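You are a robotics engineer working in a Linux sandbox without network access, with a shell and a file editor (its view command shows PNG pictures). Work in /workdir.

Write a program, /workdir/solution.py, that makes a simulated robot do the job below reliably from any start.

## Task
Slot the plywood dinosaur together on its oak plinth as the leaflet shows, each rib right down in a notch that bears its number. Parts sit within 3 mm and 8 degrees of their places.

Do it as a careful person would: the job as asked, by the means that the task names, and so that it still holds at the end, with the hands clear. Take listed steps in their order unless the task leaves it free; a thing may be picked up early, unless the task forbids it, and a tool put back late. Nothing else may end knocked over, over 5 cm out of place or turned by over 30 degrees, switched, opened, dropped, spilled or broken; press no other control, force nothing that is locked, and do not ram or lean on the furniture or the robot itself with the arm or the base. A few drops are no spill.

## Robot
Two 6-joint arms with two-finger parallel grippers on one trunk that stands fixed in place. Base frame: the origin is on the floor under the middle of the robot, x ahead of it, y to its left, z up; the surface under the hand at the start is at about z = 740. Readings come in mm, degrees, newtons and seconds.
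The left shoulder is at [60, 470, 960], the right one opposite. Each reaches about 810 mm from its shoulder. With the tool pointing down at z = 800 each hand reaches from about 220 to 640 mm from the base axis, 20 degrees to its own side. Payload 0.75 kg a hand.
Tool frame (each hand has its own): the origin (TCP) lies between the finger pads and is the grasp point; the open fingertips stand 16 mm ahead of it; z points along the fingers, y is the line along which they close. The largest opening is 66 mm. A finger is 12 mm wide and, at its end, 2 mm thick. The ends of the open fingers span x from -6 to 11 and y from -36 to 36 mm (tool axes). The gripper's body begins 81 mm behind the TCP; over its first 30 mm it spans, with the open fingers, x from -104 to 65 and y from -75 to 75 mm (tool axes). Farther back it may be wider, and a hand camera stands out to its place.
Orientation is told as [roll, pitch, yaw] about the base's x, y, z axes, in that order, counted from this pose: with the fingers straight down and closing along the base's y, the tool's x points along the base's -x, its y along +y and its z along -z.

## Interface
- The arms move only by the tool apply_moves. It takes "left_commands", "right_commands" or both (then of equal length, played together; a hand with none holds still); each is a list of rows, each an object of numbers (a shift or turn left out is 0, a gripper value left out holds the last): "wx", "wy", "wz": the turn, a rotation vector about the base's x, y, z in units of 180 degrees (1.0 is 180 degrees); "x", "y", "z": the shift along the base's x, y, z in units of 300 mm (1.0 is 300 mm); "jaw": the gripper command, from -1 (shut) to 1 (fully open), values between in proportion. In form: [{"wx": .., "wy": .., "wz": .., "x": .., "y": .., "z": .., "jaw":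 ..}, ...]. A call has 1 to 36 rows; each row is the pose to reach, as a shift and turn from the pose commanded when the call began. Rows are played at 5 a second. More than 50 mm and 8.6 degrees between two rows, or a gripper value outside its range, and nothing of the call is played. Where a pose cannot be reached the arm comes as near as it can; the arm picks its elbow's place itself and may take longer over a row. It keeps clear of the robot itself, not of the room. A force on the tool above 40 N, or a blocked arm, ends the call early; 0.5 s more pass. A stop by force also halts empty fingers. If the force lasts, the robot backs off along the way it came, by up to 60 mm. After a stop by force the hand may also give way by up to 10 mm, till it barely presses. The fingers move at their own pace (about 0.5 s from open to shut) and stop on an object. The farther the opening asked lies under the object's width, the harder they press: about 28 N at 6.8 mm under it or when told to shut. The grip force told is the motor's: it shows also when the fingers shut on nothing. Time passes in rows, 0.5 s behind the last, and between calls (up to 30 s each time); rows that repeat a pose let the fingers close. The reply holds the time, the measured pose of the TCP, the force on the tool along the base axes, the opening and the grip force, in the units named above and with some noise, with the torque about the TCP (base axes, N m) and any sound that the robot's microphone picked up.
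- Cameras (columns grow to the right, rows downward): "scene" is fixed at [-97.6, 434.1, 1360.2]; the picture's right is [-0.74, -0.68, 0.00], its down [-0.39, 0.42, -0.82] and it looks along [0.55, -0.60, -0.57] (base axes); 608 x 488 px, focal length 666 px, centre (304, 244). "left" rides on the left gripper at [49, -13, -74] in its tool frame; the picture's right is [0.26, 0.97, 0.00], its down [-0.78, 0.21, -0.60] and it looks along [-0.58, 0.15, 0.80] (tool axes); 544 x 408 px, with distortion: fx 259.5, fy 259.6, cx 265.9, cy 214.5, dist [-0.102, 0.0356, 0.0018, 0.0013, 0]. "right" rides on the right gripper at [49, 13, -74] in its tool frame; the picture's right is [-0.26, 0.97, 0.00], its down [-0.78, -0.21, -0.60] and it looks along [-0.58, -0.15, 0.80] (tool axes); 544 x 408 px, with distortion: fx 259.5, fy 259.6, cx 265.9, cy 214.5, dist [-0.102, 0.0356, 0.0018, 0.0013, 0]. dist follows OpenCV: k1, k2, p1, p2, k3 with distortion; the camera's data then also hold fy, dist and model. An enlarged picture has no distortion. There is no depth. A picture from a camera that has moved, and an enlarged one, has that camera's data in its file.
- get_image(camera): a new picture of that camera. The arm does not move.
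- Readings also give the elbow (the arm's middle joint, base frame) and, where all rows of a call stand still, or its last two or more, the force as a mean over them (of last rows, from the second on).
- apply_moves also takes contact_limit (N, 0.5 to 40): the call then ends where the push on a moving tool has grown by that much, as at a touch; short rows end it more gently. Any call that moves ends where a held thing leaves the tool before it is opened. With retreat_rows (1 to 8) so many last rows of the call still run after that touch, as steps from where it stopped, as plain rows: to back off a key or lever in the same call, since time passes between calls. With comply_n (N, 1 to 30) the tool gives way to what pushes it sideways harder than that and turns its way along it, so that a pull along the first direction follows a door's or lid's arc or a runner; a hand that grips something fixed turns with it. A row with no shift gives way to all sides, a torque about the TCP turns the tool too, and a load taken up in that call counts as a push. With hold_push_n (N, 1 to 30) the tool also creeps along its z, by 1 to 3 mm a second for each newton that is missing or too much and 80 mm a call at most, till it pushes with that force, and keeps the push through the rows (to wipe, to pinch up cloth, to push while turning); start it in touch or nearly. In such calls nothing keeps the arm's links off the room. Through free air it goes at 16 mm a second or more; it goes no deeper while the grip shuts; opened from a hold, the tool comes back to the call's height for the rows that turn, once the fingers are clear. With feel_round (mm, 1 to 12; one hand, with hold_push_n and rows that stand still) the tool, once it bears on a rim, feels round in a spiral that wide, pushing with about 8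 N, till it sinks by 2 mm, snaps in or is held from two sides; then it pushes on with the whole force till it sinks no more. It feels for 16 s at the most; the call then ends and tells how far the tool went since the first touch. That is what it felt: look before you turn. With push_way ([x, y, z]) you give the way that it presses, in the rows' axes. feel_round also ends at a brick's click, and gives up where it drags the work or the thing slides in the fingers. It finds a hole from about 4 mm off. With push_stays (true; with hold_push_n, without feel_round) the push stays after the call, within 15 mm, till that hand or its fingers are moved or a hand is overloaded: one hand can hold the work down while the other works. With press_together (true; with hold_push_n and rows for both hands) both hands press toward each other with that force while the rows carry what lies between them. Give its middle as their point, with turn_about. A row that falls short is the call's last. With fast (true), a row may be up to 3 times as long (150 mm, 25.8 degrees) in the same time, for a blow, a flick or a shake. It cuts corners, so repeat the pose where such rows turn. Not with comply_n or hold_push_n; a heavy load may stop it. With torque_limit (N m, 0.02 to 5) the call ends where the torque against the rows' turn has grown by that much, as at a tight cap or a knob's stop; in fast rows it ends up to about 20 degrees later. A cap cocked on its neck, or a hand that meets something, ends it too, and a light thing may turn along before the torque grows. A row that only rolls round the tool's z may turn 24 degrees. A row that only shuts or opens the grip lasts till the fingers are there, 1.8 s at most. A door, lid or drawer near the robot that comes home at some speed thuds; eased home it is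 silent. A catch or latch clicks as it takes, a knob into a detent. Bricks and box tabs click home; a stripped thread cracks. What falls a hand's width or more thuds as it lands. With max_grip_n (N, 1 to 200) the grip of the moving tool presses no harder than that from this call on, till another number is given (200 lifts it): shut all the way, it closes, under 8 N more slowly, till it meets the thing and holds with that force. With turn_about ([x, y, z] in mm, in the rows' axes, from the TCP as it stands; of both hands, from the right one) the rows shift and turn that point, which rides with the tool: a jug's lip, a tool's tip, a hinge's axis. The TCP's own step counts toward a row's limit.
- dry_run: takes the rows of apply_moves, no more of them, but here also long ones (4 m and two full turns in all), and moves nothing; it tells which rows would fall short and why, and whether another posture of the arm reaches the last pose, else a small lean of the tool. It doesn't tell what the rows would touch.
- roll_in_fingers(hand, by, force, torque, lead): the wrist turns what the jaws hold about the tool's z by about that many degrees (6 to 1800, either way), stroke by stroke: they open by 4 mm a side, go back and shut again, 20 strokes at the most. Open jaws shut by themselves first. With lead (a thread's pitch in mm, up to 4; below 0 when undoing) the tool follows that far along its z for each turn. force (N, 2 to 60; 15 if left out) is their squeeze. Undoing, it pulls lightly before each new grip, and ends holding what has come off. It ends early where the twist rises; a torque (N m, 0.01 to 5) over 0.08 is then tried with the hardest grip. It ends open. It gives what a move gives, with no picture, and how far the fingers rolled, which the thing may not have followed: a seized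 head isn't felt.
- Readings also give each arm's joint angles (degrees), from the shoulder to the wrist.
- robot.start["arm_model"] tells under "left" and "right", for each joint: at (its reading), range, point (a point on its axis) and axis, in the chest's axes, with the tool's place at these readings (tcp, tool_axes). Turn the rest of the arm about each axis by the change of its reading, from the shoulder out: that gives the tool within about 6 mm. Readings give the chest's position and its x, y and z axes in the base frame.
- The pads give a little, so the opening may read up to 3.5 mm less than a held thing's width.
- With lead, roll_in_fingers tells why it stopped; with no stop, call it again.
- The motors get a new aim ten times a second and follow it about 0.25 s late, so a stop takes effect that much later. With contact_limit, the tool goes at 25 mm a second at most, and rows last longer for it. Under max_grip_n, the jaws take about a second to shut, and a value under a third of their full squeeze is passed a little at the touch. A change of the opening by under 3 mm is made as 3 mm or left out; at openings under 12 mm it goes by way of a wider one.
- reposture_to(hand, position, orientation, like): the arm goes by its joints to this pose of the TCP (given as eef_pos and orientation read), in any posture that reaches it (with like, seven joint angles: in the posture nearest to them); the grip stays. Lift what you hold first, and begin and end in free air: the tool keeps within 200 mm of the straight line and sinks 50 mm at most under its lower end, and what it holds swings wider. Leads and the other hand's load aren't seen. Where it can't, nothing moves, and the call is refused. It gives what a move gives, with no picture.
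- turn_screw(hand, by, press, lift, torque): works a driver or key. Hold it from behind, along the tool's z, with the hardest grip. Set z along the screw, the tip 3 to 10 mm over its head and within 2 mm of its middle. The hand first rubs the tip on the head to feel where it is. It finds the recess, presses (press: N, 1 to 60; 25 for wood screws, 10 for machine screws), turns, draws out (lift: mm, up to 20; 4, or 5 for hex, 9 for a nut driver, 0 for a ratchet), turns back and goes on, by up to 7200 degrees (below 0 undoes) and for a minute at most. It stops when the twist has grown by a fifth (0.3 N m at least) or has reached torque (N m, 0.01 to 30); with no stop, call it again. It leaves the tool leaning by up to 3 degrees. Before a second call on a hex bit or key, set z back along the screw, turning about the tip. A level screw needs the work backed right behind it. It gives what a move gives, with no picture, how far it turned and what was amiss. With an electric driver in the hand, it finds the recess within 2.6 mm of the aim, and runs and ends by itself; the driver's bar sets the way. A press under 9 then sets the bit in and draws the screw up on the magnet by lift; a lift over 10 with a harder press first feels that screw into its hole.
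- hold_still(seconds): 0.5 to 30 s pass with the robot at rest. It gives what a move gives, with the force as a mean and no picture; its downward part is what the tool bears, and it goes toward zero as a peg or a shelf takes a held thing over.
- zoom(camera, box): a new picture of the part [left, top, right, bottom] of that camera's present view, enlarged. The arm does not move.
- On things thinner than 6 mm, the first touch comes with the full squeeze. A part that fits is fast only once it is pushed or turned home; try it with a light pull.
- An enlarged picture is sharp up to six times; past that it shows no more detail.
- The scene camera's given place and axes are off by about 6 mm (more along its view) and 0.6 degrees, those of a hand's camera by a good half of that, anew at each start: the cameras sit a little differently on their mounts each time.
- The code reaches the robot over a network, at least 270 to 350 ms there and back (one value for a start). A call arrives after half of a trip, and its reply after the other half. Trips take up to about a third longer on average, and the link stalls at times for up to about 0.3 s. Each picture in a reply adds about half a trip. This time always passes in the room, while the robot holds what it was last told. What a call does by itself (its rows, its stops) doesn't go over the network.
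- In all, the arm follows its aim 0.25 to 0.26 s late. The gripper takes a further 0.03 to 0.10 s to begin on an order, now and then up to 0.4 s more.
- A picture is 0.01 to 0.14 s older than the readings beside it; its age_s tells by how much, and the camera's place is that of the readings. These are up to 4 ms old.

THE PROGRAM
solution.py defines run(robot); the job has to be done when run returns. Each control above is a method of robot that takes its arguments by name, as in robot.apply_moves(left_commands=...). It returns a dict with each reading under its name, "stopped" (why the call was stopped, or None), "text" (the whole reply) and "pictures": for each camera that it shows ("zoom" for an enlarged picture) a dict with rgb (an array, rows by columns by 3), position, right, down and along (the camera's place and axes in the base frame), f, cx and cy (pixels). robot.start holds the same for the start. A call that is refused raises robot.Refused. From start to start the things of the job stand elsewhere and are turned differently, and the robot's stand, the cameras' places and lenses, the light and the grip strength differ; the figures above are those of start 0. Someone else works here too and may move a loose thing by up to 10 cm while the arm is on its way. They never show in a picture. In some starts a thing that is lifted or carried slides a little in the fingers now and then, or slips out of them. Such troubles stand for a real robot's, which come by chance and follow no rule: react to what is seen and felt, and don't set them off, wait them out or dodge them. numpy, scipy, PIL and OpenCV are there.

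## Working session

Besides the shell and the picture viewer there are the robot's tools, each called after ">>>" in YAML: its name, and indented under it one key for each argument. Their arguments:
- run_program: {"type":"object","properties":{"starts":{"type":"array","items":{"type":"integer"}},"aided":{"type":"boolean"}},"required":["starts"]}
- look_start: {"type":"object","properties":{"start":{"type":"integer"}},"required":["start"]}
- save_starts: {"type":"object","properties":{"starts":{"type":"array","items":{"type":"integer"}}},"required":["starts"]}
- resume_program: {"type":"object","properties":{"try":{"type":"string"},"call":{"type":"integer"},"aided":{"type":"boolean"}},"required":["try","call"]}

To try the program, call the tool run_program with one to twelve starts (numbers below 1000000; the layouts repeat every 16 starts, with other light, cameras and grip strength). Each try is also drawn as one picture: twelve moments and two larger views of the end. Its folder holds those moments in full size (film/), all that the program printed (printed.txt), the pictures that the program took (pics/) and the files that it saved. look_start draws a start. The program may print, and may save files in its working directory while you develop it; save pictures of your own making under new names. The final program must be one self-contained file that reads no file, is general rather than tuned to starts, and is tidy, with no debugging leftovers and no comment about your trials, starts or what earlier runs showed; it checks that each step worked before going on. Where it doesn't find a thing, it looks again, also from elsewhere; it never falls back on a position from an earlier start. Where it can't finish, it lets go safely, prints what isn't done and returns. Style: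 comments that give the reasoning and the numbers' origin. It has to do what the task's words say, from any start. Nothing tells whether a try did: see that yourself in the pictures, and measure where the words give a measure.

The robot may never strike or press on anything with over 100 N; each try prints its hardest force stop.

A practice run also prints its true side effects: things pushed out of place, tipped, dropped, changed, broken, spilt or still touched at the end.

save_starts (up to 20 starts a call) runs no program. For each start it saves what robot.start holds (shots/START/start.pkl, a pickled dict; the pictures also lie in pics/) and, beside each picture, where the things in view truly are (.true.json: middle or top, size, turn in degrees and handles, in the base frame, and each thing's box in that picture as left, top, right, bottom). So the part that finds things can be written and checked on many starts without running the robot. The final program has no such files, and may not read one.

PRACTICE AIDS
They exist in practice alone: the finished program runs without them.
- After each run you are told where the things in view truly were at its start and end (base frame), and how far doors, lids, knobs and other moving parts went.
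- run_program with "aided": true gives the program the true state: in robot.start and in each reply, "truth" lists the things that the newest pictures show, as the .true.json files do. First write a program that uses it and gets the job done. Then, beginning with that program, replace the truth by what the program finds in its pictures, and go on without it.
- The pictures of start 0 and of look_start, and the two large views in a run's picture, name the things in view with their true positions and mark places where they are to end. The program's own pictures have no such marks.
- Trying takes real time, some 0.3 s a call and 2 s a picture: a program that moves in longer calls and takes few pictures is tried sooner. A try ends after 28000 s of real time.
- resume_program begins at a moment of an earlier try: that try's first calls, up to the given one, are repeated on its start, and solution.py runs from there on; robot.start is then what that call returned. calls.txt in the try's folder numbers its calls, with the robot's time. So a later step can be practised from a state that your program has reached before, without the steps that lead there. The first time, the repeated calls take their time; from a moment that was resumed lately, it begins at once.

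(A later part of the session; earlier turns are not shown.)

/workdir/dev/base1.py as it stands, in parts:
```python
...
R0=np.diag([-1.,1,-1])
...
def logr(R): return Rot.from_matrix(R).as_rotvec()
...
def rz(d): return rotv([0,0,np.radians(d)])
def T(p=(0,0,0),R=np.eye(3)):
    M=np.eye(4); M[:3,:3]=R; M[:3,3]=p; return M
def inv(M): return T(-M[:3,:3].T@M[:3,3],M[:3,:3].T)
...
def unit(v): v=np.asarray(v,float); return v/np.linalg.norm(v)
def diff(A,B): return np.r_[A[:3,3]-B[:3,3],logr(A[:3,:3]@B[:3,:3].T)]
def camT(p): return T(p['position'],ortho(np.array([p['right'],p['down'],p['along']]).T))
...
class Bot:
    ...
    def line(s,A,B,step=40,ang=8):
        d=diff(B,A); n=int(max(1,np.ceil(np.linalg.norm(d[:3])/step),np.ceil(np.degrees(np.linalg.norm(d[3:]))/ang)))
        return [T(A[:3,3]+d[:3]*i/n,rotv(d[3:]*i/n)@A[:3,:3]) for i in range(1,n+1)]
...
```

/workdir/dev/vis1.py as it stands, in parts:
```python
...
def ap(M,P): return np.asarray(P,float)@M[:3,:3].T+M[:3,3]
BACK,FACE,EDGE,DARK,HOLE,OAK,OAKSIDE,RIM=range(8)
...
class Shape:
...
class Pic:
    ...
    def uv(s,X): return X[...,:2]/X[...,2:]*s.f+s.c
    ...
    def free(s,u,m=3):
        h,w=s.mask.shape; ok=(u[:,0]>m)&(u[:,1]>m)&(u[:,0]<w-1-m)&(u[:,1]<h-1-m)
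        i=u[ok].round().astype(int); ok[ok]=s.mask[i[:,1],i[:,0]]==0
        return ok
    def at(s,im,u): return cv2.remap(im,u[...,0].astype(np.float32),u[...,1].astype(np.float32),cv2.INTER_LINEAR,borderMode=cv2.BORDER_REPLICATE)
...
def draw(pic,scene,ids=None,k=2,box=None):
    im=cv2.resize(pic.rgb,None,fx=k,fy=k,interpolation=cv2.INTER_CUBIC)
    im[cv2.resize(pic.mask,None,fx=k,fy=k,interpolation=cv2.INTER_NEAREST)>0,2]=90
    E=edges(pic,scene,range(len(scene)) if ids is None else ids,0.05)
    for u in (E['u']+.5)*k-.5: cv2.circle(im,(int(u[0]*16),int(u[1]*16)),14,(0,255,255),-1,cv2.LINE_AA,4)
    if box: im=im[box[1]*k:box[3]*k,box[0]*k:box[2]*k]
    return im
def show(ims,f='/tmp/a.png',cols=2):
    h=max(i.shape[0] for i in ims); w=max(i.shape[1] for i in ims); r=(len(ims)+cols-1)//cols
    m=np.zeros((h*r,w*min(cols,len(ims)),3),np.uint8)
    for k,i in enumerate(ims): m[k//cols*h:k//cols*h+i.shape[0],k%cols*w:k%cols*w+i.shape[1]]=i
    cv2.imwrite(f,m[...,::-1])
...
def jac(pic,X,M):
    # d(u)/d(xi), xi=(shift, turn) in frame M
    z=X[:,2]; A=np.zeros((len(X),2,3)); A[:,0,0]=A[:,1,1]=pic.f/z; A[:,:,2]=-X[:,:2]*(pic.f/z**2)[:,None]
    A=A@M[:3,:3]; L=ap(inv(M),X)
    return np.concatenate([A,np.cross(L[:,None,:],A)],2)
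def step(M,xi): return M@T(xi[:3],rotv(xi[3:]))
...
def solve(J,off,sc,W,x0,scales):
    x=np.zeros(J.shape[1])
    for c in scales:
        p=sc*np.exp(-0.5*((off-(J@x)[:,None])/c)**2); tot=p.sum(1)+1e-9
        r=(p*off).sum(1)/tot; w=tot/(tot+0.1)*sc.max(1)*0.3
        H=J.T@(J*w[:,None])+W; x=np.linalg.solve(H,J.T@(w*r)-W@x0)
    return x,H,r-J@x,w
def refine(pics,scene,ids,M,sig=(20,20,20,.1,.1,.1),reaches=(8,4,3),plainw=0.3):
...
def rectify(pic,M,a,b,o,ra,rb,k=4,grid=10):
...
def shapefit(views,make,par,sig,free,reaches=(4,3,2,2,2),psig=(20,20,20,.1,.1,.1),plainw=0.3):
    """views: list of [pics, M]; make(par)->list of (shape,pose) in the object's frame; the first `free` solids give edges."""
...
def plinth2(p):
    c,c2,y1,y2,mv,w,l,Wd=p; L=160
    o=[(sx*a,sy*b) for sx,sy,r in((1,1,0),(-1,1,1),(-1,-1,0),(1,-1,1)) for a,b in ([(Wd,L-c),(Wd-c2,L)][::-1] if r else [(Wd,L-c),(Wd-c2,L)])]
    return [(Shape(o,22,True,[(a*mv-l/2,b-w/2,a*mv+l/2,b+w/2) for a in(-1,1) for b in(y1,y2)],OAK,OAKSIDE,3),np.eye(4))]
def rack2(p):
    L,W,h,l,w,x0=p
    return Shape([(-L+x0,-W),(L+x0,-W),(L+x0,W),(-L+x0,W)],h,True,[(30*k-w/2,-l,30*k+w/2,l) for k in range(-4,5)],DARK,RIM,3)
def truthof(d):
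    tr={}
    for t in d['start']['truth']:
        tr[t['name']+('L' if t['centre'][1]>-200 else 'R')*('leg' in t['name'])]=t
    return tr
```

View /tmp/a.png

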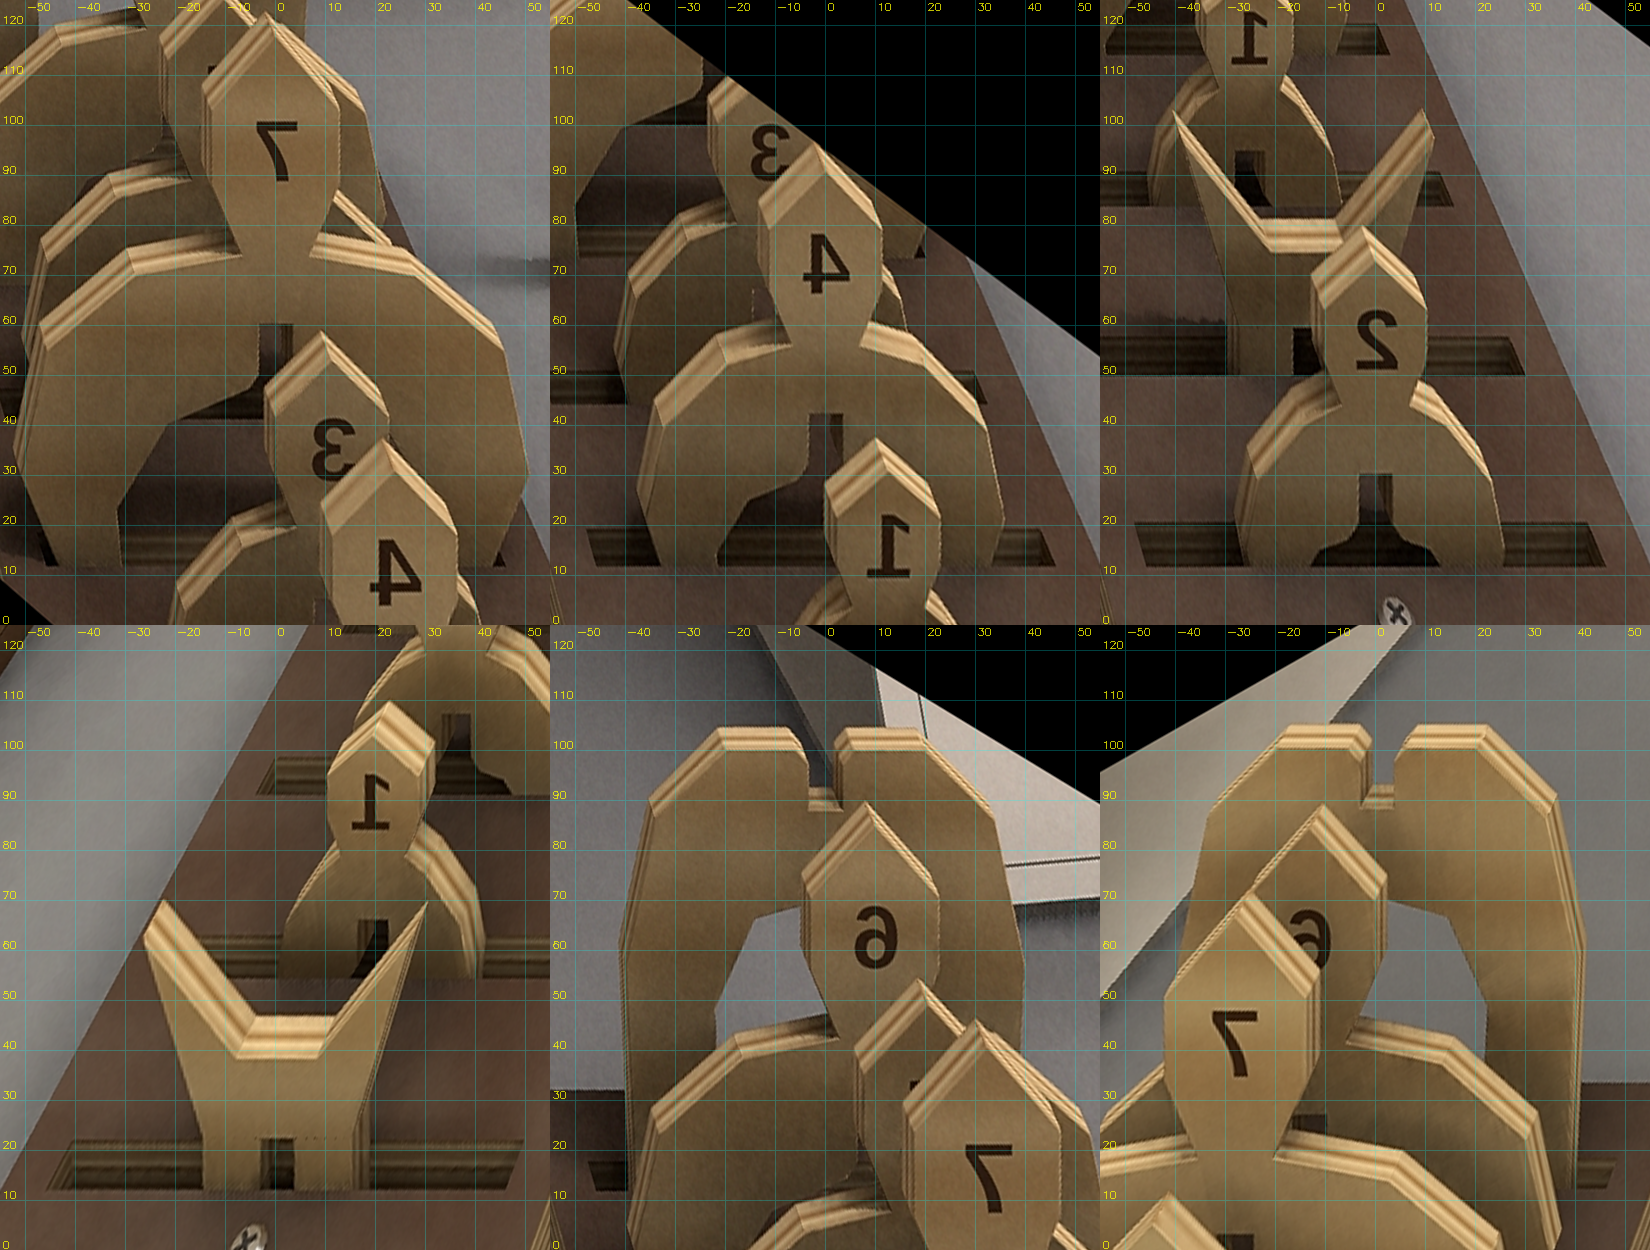

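```bash
cd /workdir; cat >> dev/vis1.py <<'EOF'
def nominal_mount(h):
    s=1 if h=='right' else -1
    r=unit([-.2588*s,.9659,0]); a=unit([-.5774,-.1547*s,.8016]); a=unit(a-r*(a@r))
    return T([48.6,12.9*s,-73.5],np.array([r,np.cross(a,r),a]).T)
EOF
cat > /tmp/t.py <<'EOF'
import sys,json; sys.path.insert(0,'dev')
from vis1 import *
from scipy.optimize import least_squares
d=pickle.load(open('runs/004_start0/log.pkl','rb'))
def P(r,h): return T(r[h+'_eef_pos'],Rot.from_euler('xyz',r[h+'_orientation'],degrees=True).as_matrix()@R0)
for h in('right','left'):
    Ms=np.array([inv(P(p['read'],h))@camT(p) for p in d['pics'] if p['cam']==h]); np.set_printoptions(precision=4)
    print(h,Ms.mean(0)[:3].T,Ms.std(0)[:3,3]); 
    print((inv(P(d['start'],h))@camT(d['start']['pictures'][h]))[:3,3])
ims=[]
for s,h in((0,'right'),(0,'left'),(6,'right'),(14,'left')):
    st=pickle.load(open(f'shots/{s}/start.pkl','rb')); pic=Pic(st['pictures'][h]); C=inv(nominal_mount(h))
    im=cv2.resize(pic.rgb,None,fx=1.6,fy=1.6); im=(255*(im/255.)**.6).astype(np.uint8)
    for sg in(-1,1):
        V=np.array([(x,sg*(33+y),z) for z,x0,x1,t in((16,-3,7,2),(-30,-20,24,17)) for x in(x0,x1) for y in(0,t)],float)
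        u=pic.uv(ap(C,V))*1.6
        for i,j in((0,1),(0,2),(1,3),(2,3),(0,4),(1,5),(2,6),(3,7),(4,6),(6,7)): cv2.line(im,tuple(u[i].astype(int)),tuple(u[j].astype(int)),(0,255,255),1)
    ims.append(im)
show(ims)
EOF
python3 /tmp/t.py
```

```text
right [[ -0.2549   0.967    0.0003]
 [ -0.7761  -0.2044  -0.5965]
 [ -0.5767  -0.1523   0.8026]
 [ 48.3256  13.2796 -73.3225]] [0.2674 0.2238 0.2462]
[ 48.2852  13.4196 -73.0092]
left [[  0.2572   0.9664  -0.0009]
 [ -0.7754   0.2058  -0.597 ]
 [ -0.5767   0.1543   0.8023]
 [ 49.1617 -13.1921 -73.9712]] [0.0138 0.0893 0.1105]
[ 48.6913 -12.0434 -73.4698]
```

View /tmp/a.png

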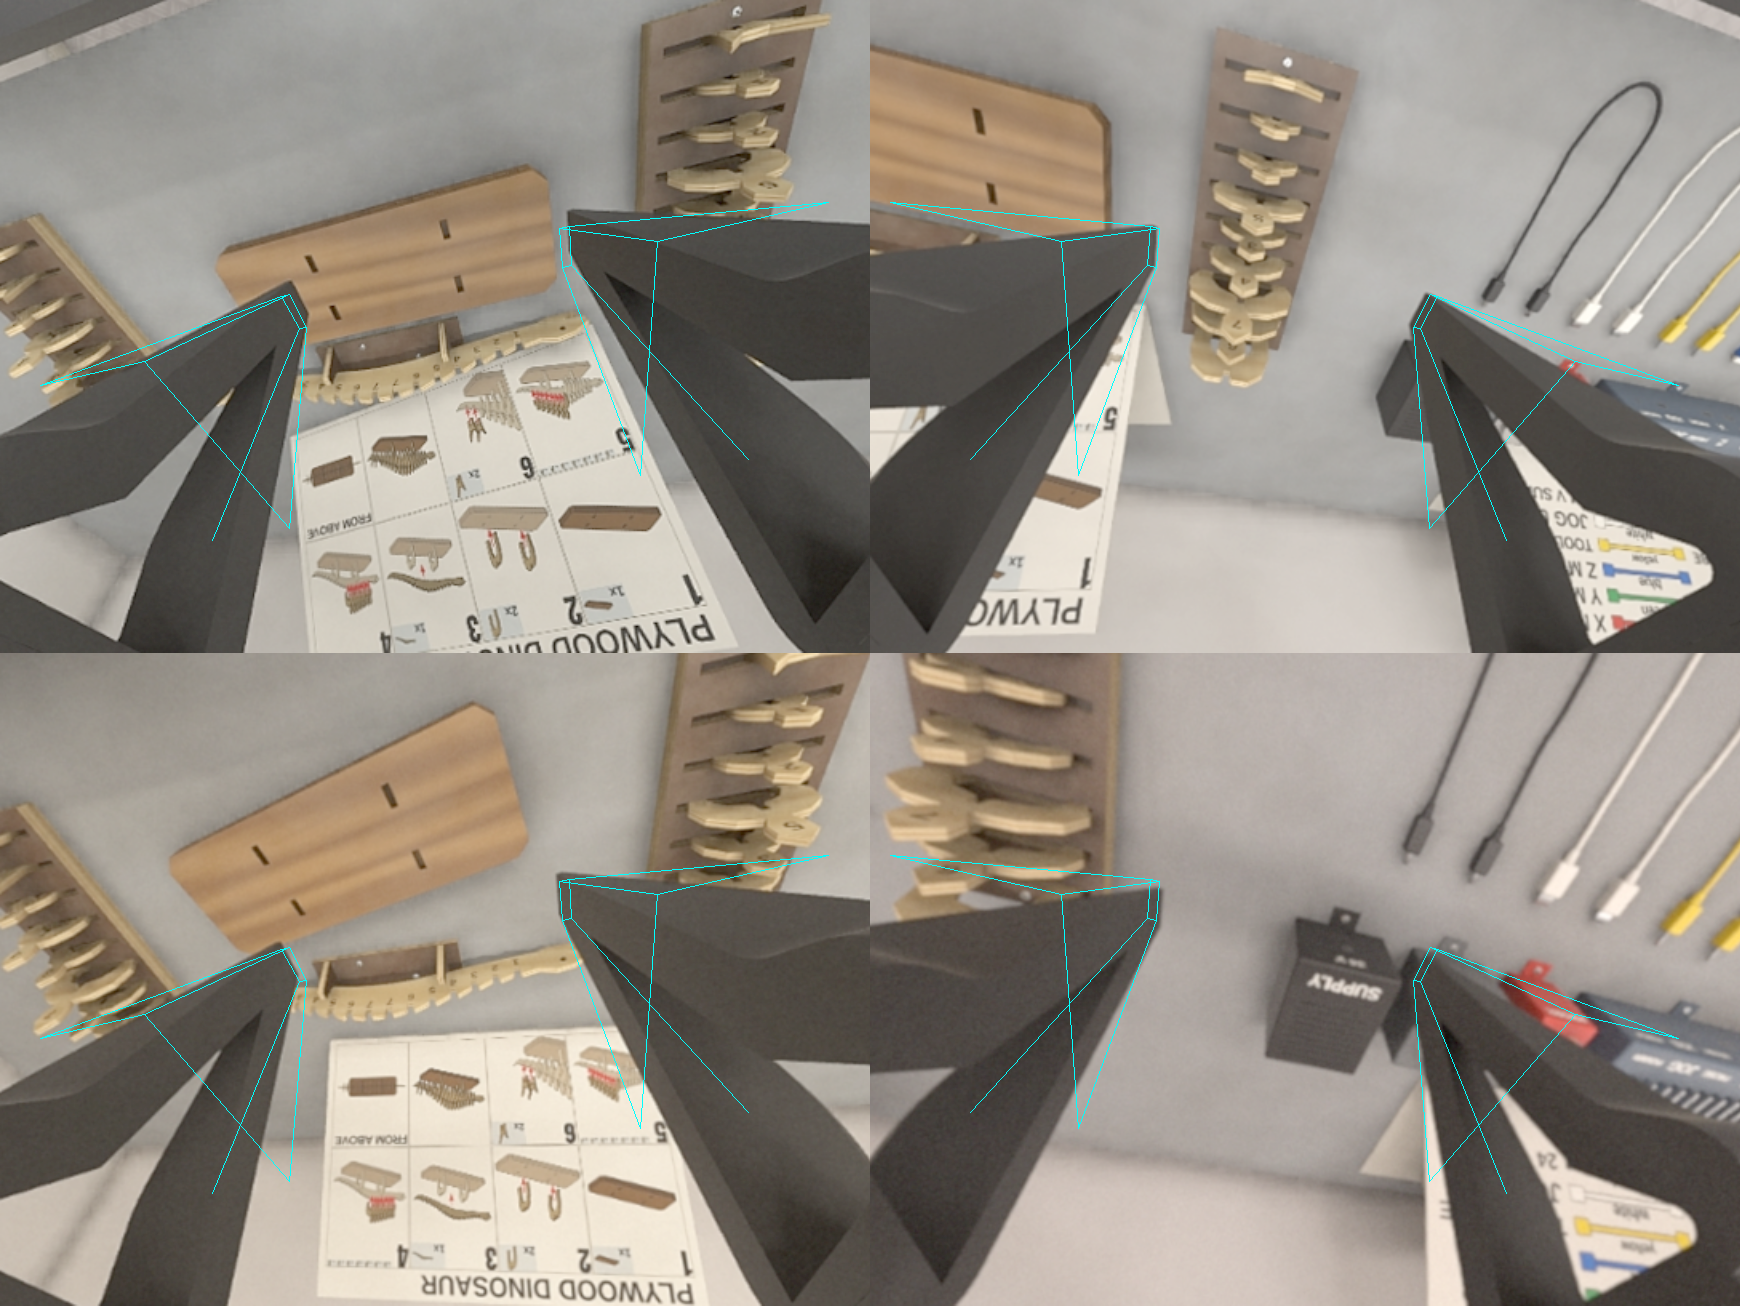

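```bash
cd /workdir; cat >> dev/vis1.py <<'EOF'
FING=np.array([-3.,8,-14,19,1.5,1.5,12,0,2])
def finger_pts(gap,sg,p=FING):
    x0,x1,b0,b1,i0,i1,o,dy,t=p
    V=np.array([(x0,0,16),(x1,0,16),(x0,t,16),(x1,t,16),(b0,i0,-14),(b1,i1,-14),(b0,o,-14),(b1,o,-14)],float)
    V[:,1]=(V[:,1]+gap/2+dy)*sg; return V
def finger_edges(pic,C,gap,p=FING):
    out=[]
    for sg in(-1,1):
        V=finger_pts(gap,sg,p); u=pic.uv(ap(C,V)); h=cv2.convexHull(u.astype(np.float32),returnPoints=False)[:,0]
        for i,j in zip(h,np.roll(h,-1)):
            if min(i,j)>3: continue
            L=np.linalg.norm(u[j]-u[i]); n=int(min(L/2,16)); t=(u[j]-u[i])/L
            for f in (np.arange(n)+1)/(n+1): out.append((sg,i,j,f,t[1],-t[0]))
    return np.array(out)
def finger_X(S,gap,p):
    V={sg:finger_pts(gap,sg,p) for sg in(-1,1)}
    return np.array([V[s[0]][int(s[1])]*(1-s[3])+V[s[0]][int(s[2])]*s[3] for s in S])
def finger_match(pic,u,n,reach):
    s=np.arange(-reach-3,reach+3.01,.5); prof=pic.at(pic.im,u[:,None]+n[:,None]*s[None,:,None]).mean(2)
    L=len(s); cut=lambda o: prof[:,6+o:L-6+o]; s=s[6:-6]
    g=(cut(2)-cut(-2))/prof.mean(1,keepdims=True); a,b,c=g[:,:-2],g[:,1:-1],g[:,2:]
    gate=np.clip(np.log(cut(5)/cut(-5))/.5,0,1)*(cut(-5)<95)
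    sc=np.where((b>a)&(b>=c),gate[:,1:-1]*b**2/(b**2+.15**2),0)*pic.free(u)[:,None]; off=s[1:-1]+0.25*(a-c)/np.minimum(a-2*b+c,-1e-6)
    k=np.argsort(-sc,1)[:,:2]; return np.take_along_axis(off,k,1).clip(-reach,reach),np.take_along_axis(sc,k,1)
EOF
cat > /tmp/t.py <<'EOF'
import sys,json; sys.path.insert(0,'dev')
from vis1 import *
groups=[]
for s in range(16):
    st=pickle.load(open(f'shots/{s}/start.pkl','rb'))
    for h in('left','right'): groups.append([h,[(Pic(st['pictures'][h]),st[h+'_finger_gap'])],inv(nominal_mount(h))])
d=pickle.load(open('runs/004_start0/log.pkl','rb'))
groups[1][1]+=[(Pic(d['pics'][i]),d['pics'][i]['read']['right_finger_gap']) for i in(35,36,37,38,39,40,33)]
d3=[]
import json
from PIL import Image
for f,g in(('072_right',6.6),('073_zoom',6.6)):
    p=json.load(open(f'runs/003_start0/pics/{f}.json')); p['rgb']=np.array(Image.open(f'runs/003_start0/pics/{f}.png').convert('RGB')); 
log=pickle.load(open('runs/003_start0/log.pkl','rb')); g=[l[1]['right_finger_gap'] for l in log if l[0]=='move'][-1]; print(g)
groups[1][1].append((Pic(p),g))
par=FING.copy(); n=len(par); V=len(groups)
for reach in(20,20,14,10,6,4,3,3):
    Js=[];O=[];S_=[];x0=[par-FING]
    for v,(h,pics,C) in enumerate(groups):
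        D=nominal_mount(h)@C; x0.append(np.r_[D[:3,3],logr(D[:3,:3])])
        for pic,gap in pics:
            S=finger_edges(pic,C,gap,par); X=ap(C,finger_X(S,gap,par)); u=pic.uv(X); nn=S[:,4:]
            off,sc=finger_match(pic,u,nn,reach); J=np.einsum('nk,nkj->nj',nn,jac(pic,X,C))
            A=np.zeros((len(J),n+6*V)); A[:,n+6*v:n+6*v+6]=J
            for k in range(n):
                q=par.copy(); q[k]+=.01; A[:,k]=((pic.uv(ap(C,finger_X(S,gap,q)))-u)*nn).sum(1)/.01
            Js.append(A);O.append(off);S_.append(sc)
    W=np.diag(1/np.r_[np.full(n,3.),np.tile([2,2,2,.005,.005,.005],V)]**2)
    x,H,res,w=solve(np.vstack(Js),np.vstack(O),np.vstack(S_),W,np.concatenate(x0),np.geomspace(reach*.6,max(.5,reach/6),6))
    par+=x[:n]
    for v in range(V): groups[v][2]=step(groups[v][2],x[n+6*v:n+6*v+6])
    print(reach,par,np.sqrt(np.average(res**2,weights=w)),(w>.05).mean())
Ds=np.array([diff(inv(C),nominal_mount(h)) for h,_,C in groups]); Ds[:,3:]*=57.3; print(Ds[:6],Ds.std(0),np.abs(Ds).max(0))
ims=[]
for pic,gap in [groups[1][1][k] for k in(0,3,4,8)]:
    im=(255*(pic.rgb/255.)**.6).astype(np.uint8); C=groups[1][2]
    S=finger_edges(pic,C,gap,par)
    for u in pic.uv(ap(C,finger_X(S,gap,par))): cv2.circle(im,(int(u[0]*16),int(u[1]*16)),16,(0,255,255),-1,cv2.LINE_AA,4)
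    ims.append(im)
show(ims)
EOF
python3 /tmp/t.py
```

```text
6.5
20 [ -1.32   8.13 -12.41  14.78   3.11   0.6   17.69   0.12   3.03] 1.1832726009726156 0.8789177605143317
20 [ -1.43   8.41 -12.12  14.63   2.97   1.79  14.75  -0.04   1.73] 0.8877114480333514 0.9276437847866419
14 [ -1.4    8.56 -11.89  14.71   2.87   2.49  14.81  -0.04   1.59] 0.5736505259708162 0.9239956568946797
10 [ -1.36   8.62 -12.48  14.69   3.18   1.5   14.9   -0.05   1.65] 0.4430269639939606 0.9179124762163632
6 [ -1.37   8.64 -11.9   14.58   2.88   2.64  15.15  -0.05   1.58] 0.26070245850495244 0.9065395095367847
4 [ -1.36   8.64 -11.91  14.59   2.88   1.5   15.09  -0.05   1.57] 0.2269542231979514 0.8976655808903365
3 [ -1.36   8.65 -11.77  14.59   2.82   1.5   15.09  -0.05   1.56] 0.21515694908605806 0.8904034896401308
3 [ -1.36   8.65 -11.76  14.59   2.81   1.5   15.07  -0.05   1.56] 0.21528885805382347 0.8912213740458015
[[ 1.87  0.84 -1.21 -0.07 -0.03  0.06]
 [-1.66 -2.07 -0.92 -0.13 -0.05 -0.07]
 [ 2.07 -1.82  2.5  -0.1  -0.01  0.15]
 [-2.32 -0.38  2.77  0.14  0.02 -0.29]
 [ 3.17  1.23 -3.08 -0.17 -0.01  0.22]
 [ 2.48  5.98 -0.28  0.06  0.01 -0.13]] [2.69 2.37 3.03 0.1  0.03 0.15] [5.94 5.98 7.93 0.23 0.06 0.31]
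```

View /tmp/a.png

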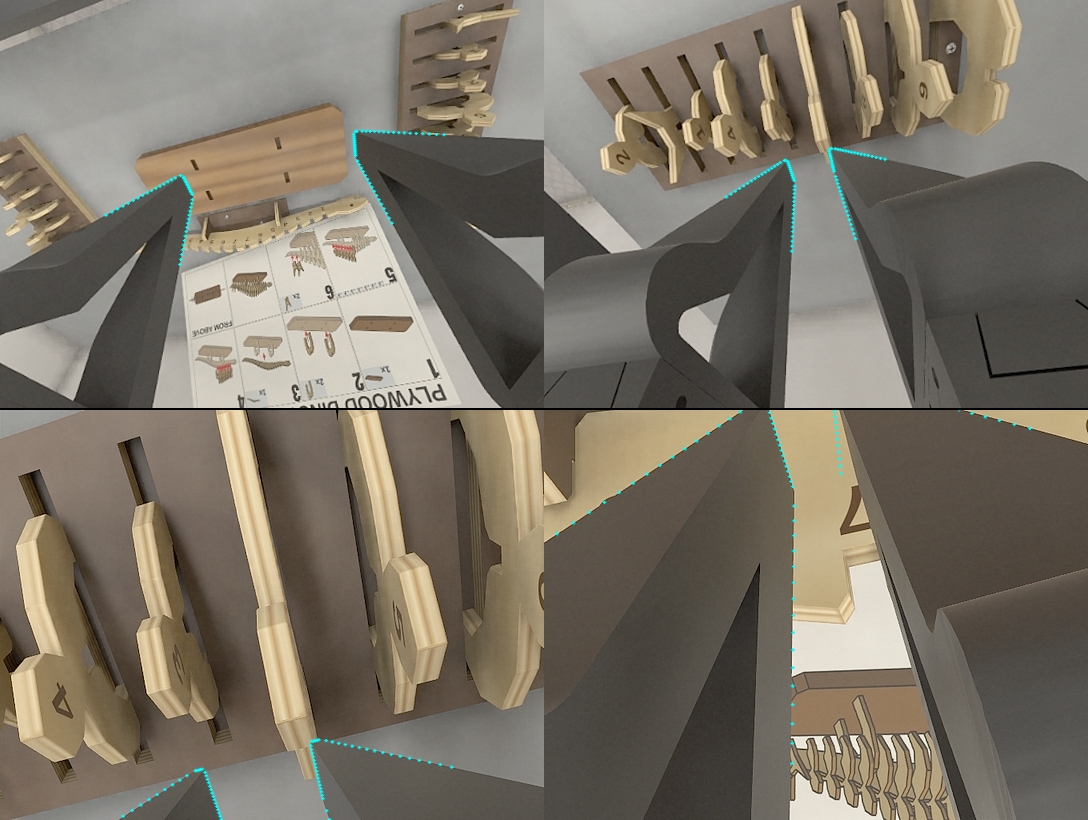

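```bash
cd /workdir; sed -i 's/^FING=.*/FING=np.array([-1.36,8.65,-11.8,14.6,2.85,2.85,15.1,0,1.56])/' dev/vis1.py; cat > /tmp/t.py <<'EOF'
import sys,json; sys.path.insert(0,'dev')
from vis1 import *
cal=pickle.load(open('dev/cal.pkl','rb')); ims=[]
for s,name,r in((0,'bb150',(-215,-45)),(1,'bb0',(-85,85)),(1,'bb-150',(85,255))):
    d=pickle.load(open(f'runs/006_start{s}/log.pkl','rb')); B=truthof(d)['dinosaur backbone']['centre']
    pic=Pic([p for p in d['pics'] if p['name']==name][0])
    ims.append(rectify(pic,cal[s],(0,-1,0),(0,0,1),(B[0]-3,B[1]+19,746),r,(-5,88),k=5.5))
d=pickle.load(open(f'runs/006_start0/log.pkl','rb')); B=truthof(d)['dinosaur backbone']['centre']
ims.append(rectify(Pic([p for p in d['pics'] if p['name']=='bb0'][0]),cal[0],(0,-1,0),(0,0,1),(B[0]-3,B[1]+19,746),(-85,85),(-5,88),k=5.5))
show(ims,cols=2)
EOF
python3 /tmp/t.py
```

```text
(no output)
```

View /tmp/a.png

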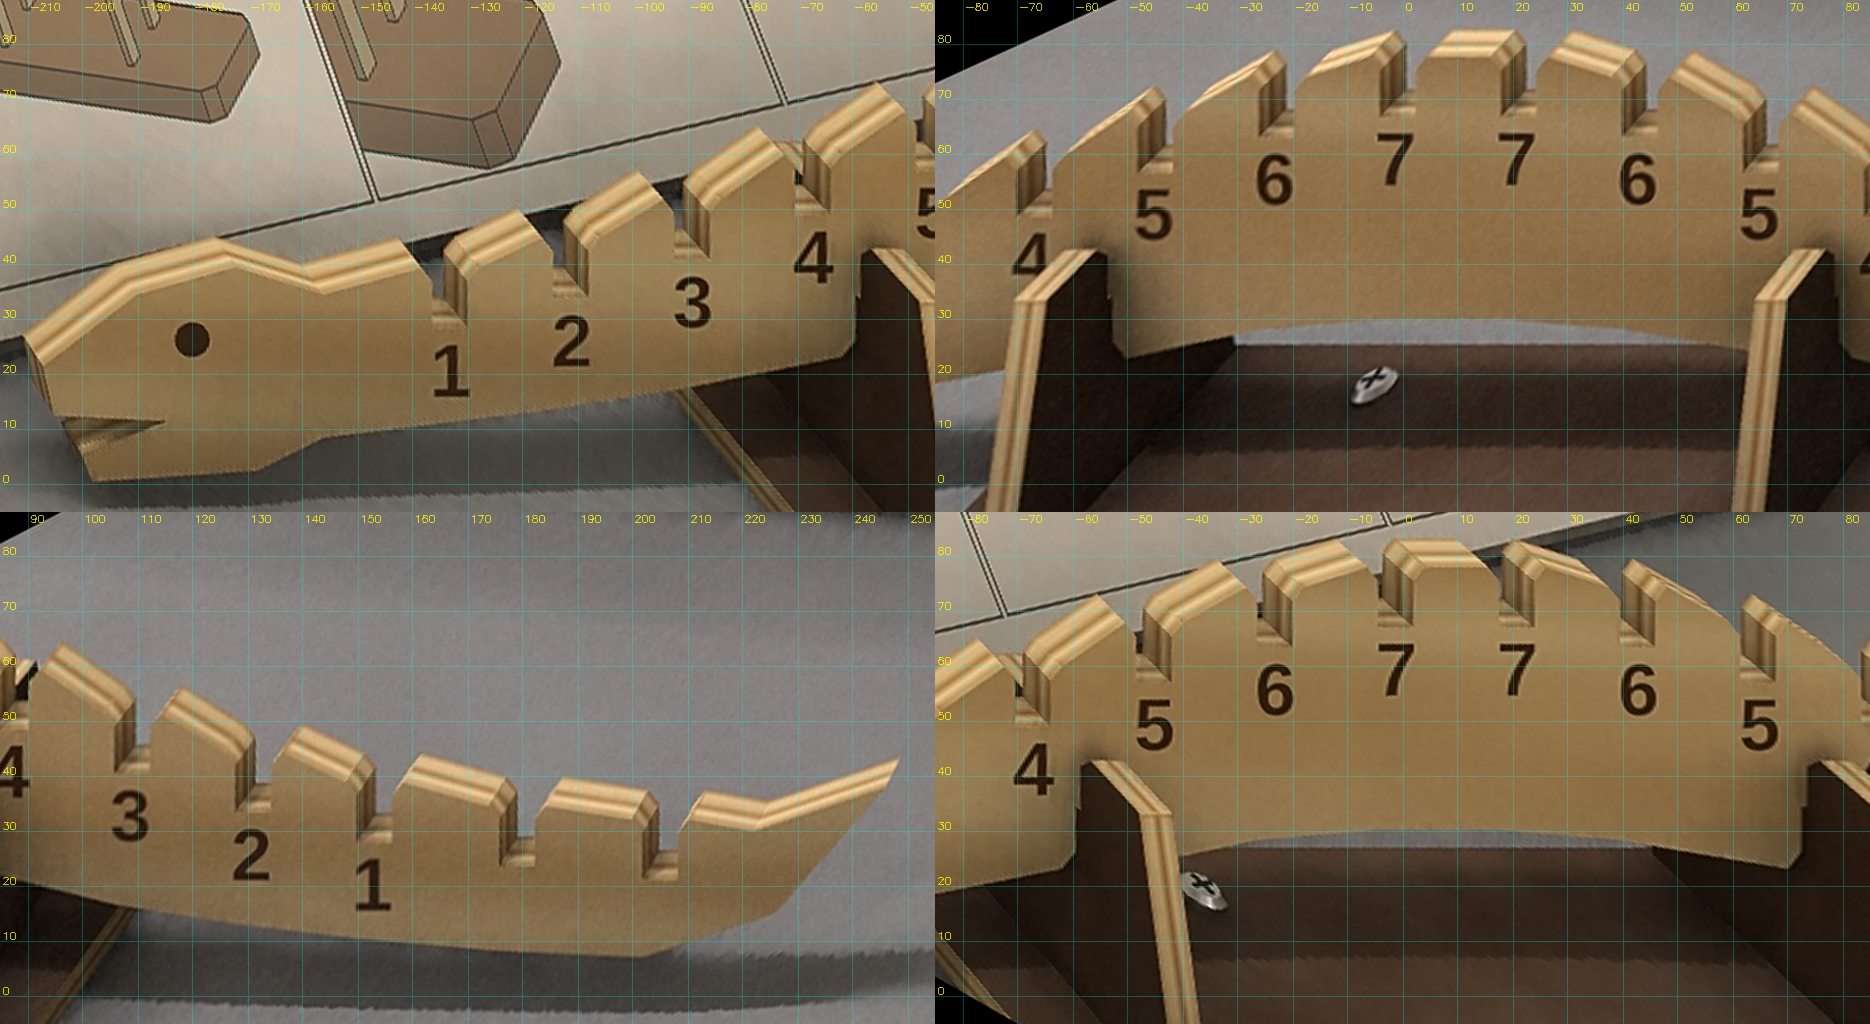

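```bash
cd /workdir; cat > dev/shapes0.py <<'EOF'
from vis1 import *
def mirror(h):
    h=[tuple(p) for p in h]
    return h+[(-x,z) for x,z in h[::-1] if x>1e-6]
def ribhalf(k):
    W=16+5*k;S=18+6*k;N=S+14;h=23+3*k;pw=9.5+.5*k
    return np.array([(0,N+h),(pw,N+.66*h),(pw,N+.36*h),(7,N),(.57*W,N-4),(.9*W,20+5*k),(W,9+3*k),(.8*W,0),(.6*W,0),(.63*W,2+3*k),(.45*W,S-19),(5.5,S-13),(3.3,S-10),(3.3,S)])
LEG=np.array([(3.3,88),(3.3,97),(5.8,100),(20,100),(34,86),(40,58),(38,12),(37,0),(21,0),(20,12),(22,48),(14,66),(0,70)],float)
SPIKE=np.array([(8,38),(25,63),(27,61),(16,22),(14,0),(5.5,0),(3.3,4),(3.3,22)],float)
NU=np.r_[np.arange(-143,144,22),169,195]; fl=[29,34,41,49.4,57.4,63.7,67]; NF=np.array(fl+fl[::-1]+[23.7,21.3])
def backbone0():
    o=[(-217.7,21),(-200.8,34.5),(-182.8,39),(-166.3,34.5)]
    top=lambda u: np.interp(u,np.r_[-166,NU,212],np.r_[34.5,NF+11,30])
    for u,f in zip(NU,NF): o+=[(u-6,top(u-6)),(u-3.3,top(u-6)-3),(u-3.3,f),(u+3.3,f),(u+3.3,top(u+6)-3),(u+6,top(u+6))]
    o+=[(212,30),(235.3,37.5),(216,15.3),(192,7),(169,8.7),(143,11.3),(121,14),(99,17),(77,20.5)]
    mid=[(72,21.7),(69.3,25),(69.3,34),(62.7,34),(62.7,26.3),(60,23.3),(55,24.5),(33,28.2),(11,30)]
    o+=mid+[(-x,z) for x,z in mid[::-1]]+[(-77,20.5),(-99,17),(-121,14),(-143,11.3),(-166.8,8.3),(-178.8,2.5),(-208.8,.5),(-211.5,7),(-195.5,11.3),(-215.5,12.3)]
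    return np.array(o,float)
RACK=rack2([140,55,18,46,6.8,0]); PLINTH=plinth2([12,12,-66,66,29,7,19,60])[0][0]
ORDER={'L':['s',1,2,5,3,4,7,6,'l'],'R':[2,'s',1,4,3,7,5,6,'l']}
def stand(p):
    L,W,t,b,tp,h=p
    up=Shape([(-b,t),(b,t),(tp,h),(-tp,h)],6,cap=DARK,side=EDGE)
    return [(Shape([(-L,-W),(L,-W),(L,W),(-L,W)],t,True,(),DARK,RIM,3),T([0,0,t-6]))]+[(up,T([s*66,0,-6],rz(90))) for s in(-1,1)]
STAND=[82,28,6,24,12,52]
EOF
cat > /tmp/t.py <<'EOF'
import sys,json; sys.path.insert(0,'dev')
from shapes0 import *
cal=pickle.load(open('dev/cal.pkl','rb')); views=[]
o0=backbone0(); bb=Shape(o0,6)
for s in(0,1,8,2):
    d=pickle.load(open(f'runs/006_start{s}/log.pkl','rb')); B=truthof(d)['dinosaur backbone']['centre']
    pics=[Pic(p) for p in d['pics'] if p['name'].startswith('bb')]; M=cal[s]@T([B[0],B[1]+9,746],rz(-90))
    if s==1: pics[3].mask[:,:185]=1; pics[0].mask[:,:130]=1
    sc=[(bb,M)]+[(a,M@b) for a,b in stand(STAND)]
    M,q=refine(pics,sc,[0],M,sig=(2,2,2,.001,.001,.001),reaches=(8,5,4,3)); print(s,q['good'],q['rms']); views.append([pics,M])
st,sd,rms=shapefit(views,lambda p:stand(p)+[(bb,np.eye(4))],STAND,4,4,reaches=(20,16,12,8,5,3),psig=(.1,.1,.1,.0002,.0002,.0002)); print(st,sd,rms)
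par,sd,rms=shapefit(views,lambda p:[(Shape(p.reshape(-1,2),6),np.eye(4))]+stand(st),o0.ravel(),1.0,1,reaches=(5,4,3,3),psig=(.3,.3,.3,.001,.001,.001)); print(rms)
o=par.reshape(-1,2); np.set_printoptions(precision=1); print(o[:4].tolist()); print(o[4:100].reshape(16,12)-np.c_[NU,NU*0].repeat(1,0)[:,[0,1]*6]); print(np.round(o[100:],1).tolist())
pickle.dump((o,st),open('dev/bb.pkl','wb'))
bb=Shape(o,6)
show([draw(views[v][0][k],[(bb,views[v][1])]+[(a,views[v][1]@b) for a,b in stand(st)],k=1.5) for v,k in((0,3),(0,2),(1,2),(1,1))])
EOF
time python3 /tmp/t.py
```

```text
0 0.3263918402039949 0.4936232822935344
1 0.2866786678667867 0.5130012708710061
8 0.38039532069382814 0.3980458848855529
2 0.29139406139909413 0.3716589924646483
[84.99 24.89  6.36 23.86 15.96 51.25] [0.04 0.03 0.05 0.09 0.06 0.1 ] 0.4
0.33
[[-217.49513572922, 21.02980218638313], [-200.66933400823868, 34.24209575313774], [-182.74351288988893, 39.150871504158715], [-166.37927842738088, 34.246300371861274]]
[[-5.7 39.1 -3.4 35.7 -3.4 29.   2.7 29.   3.2 38.   6.3 40.6]
 [-5.7 44.  -3.2 40.7 -3.3 34.   3.1 34.   3.3 43.5  6.6 46. ]
 [-5.6 51.5 -3.2 47.3 -3.3 41.1  2.9 41.1  3.3 50.6  6.7 53.3]
 [-5.6 59.5 -3.5 55.2 -3.5 49.3  3.  49.4  3.3 58.7  6.8 61.4]
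 [-5.4 67.6 -3.4 63.3 -3.4 57.3  3.1 57.4  3.3 66.5  6.7 69. ]
 [-5.3 74.1 -3.3 70.1 -3.5 63.8  3.2 63.8  3.1 72.3  6.2 75. ]
 [-5.3 77.7 -3.3 74.2 -3.4 67.1  3.2 67.1  3.2 75.3  5.6 78.1]
 [-5.5 78.  -3.2 75.2 -3.3 67.1  3.3 67.1  3.2 74.3  5.3 77.7]
 [-6.1 75.1 -3.2 72.4 -3.3 63.7  3.3 63.7  3.2 70.2  5.3 74.1]
 [-6.7 68.8 -3.3 66.4 -3.2 57.3  3.4 57.4  3.  64.5  6.  67.2]
 [-6.9 61.3 -3.4 58.7 -3.2 49.4  3.4 49.4  2.6 55.9  5.6 59.4]
 [-6.8 53.2 -3.3 50.6 -3.3 41.   3.6 40.9  3.  48.1  6.  51.2]
 [-6.6 45.9 -3.4 43.5 -3.3 34.   3.6 33.9  3.3 41.3  5.4 44.3]
 [-6.6 40.2 -3.4 38.  -3.2 29.   3.5 28.8  3.4 36.2  5.7 38.8]
 [-5.6 35.3 -3.2 32.9 -3.2 23.8  3.6 23.8  3.4 31.7  5.7 34.5]
 [-5.5 32.7 -3.  29.9 -3.2 21.4  3.4 21.4  3.4 28.8  5.9 32.1]]
[[212.2, 30.2], [236.2, 37.8], [216.3, 15.1], [192.0, 7.2], [169.0, 8.3], [142.9, 10.4], [120.9, 13.0], [98.9, 16.5], [77.0, 20.7], [72.0, 21.6], [69.3, 25.0], [69.3, 34.0], [62.7, 34.0], [62.7, 26.3], [60.0, 23.3], [55.0, 24.5], [33.0, 27.9], [11.0, 29.9], [-11.0, 30.2], [-33.1, 28.6], [-55.0, 24.6], [-60.0, 23.3], [-62.7, 26.3], [-62.7, 34.0], [-69.3, 34.0], [-69.3, 25.0], [-72.0, 21.6], [-77.1, 20.9], [-99.1, 17.6], [-121.0, 13.9], [-143.0, 11.1], [-166.8, 8.2], [-178.8, 2.2], [-208.5, 0.4], [-211.5, 7.0], [-195.5, 11.3], [-215.5, 12.3]]
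real	0m21.020s
user	0m22.414s
sys	0m0.391s
```

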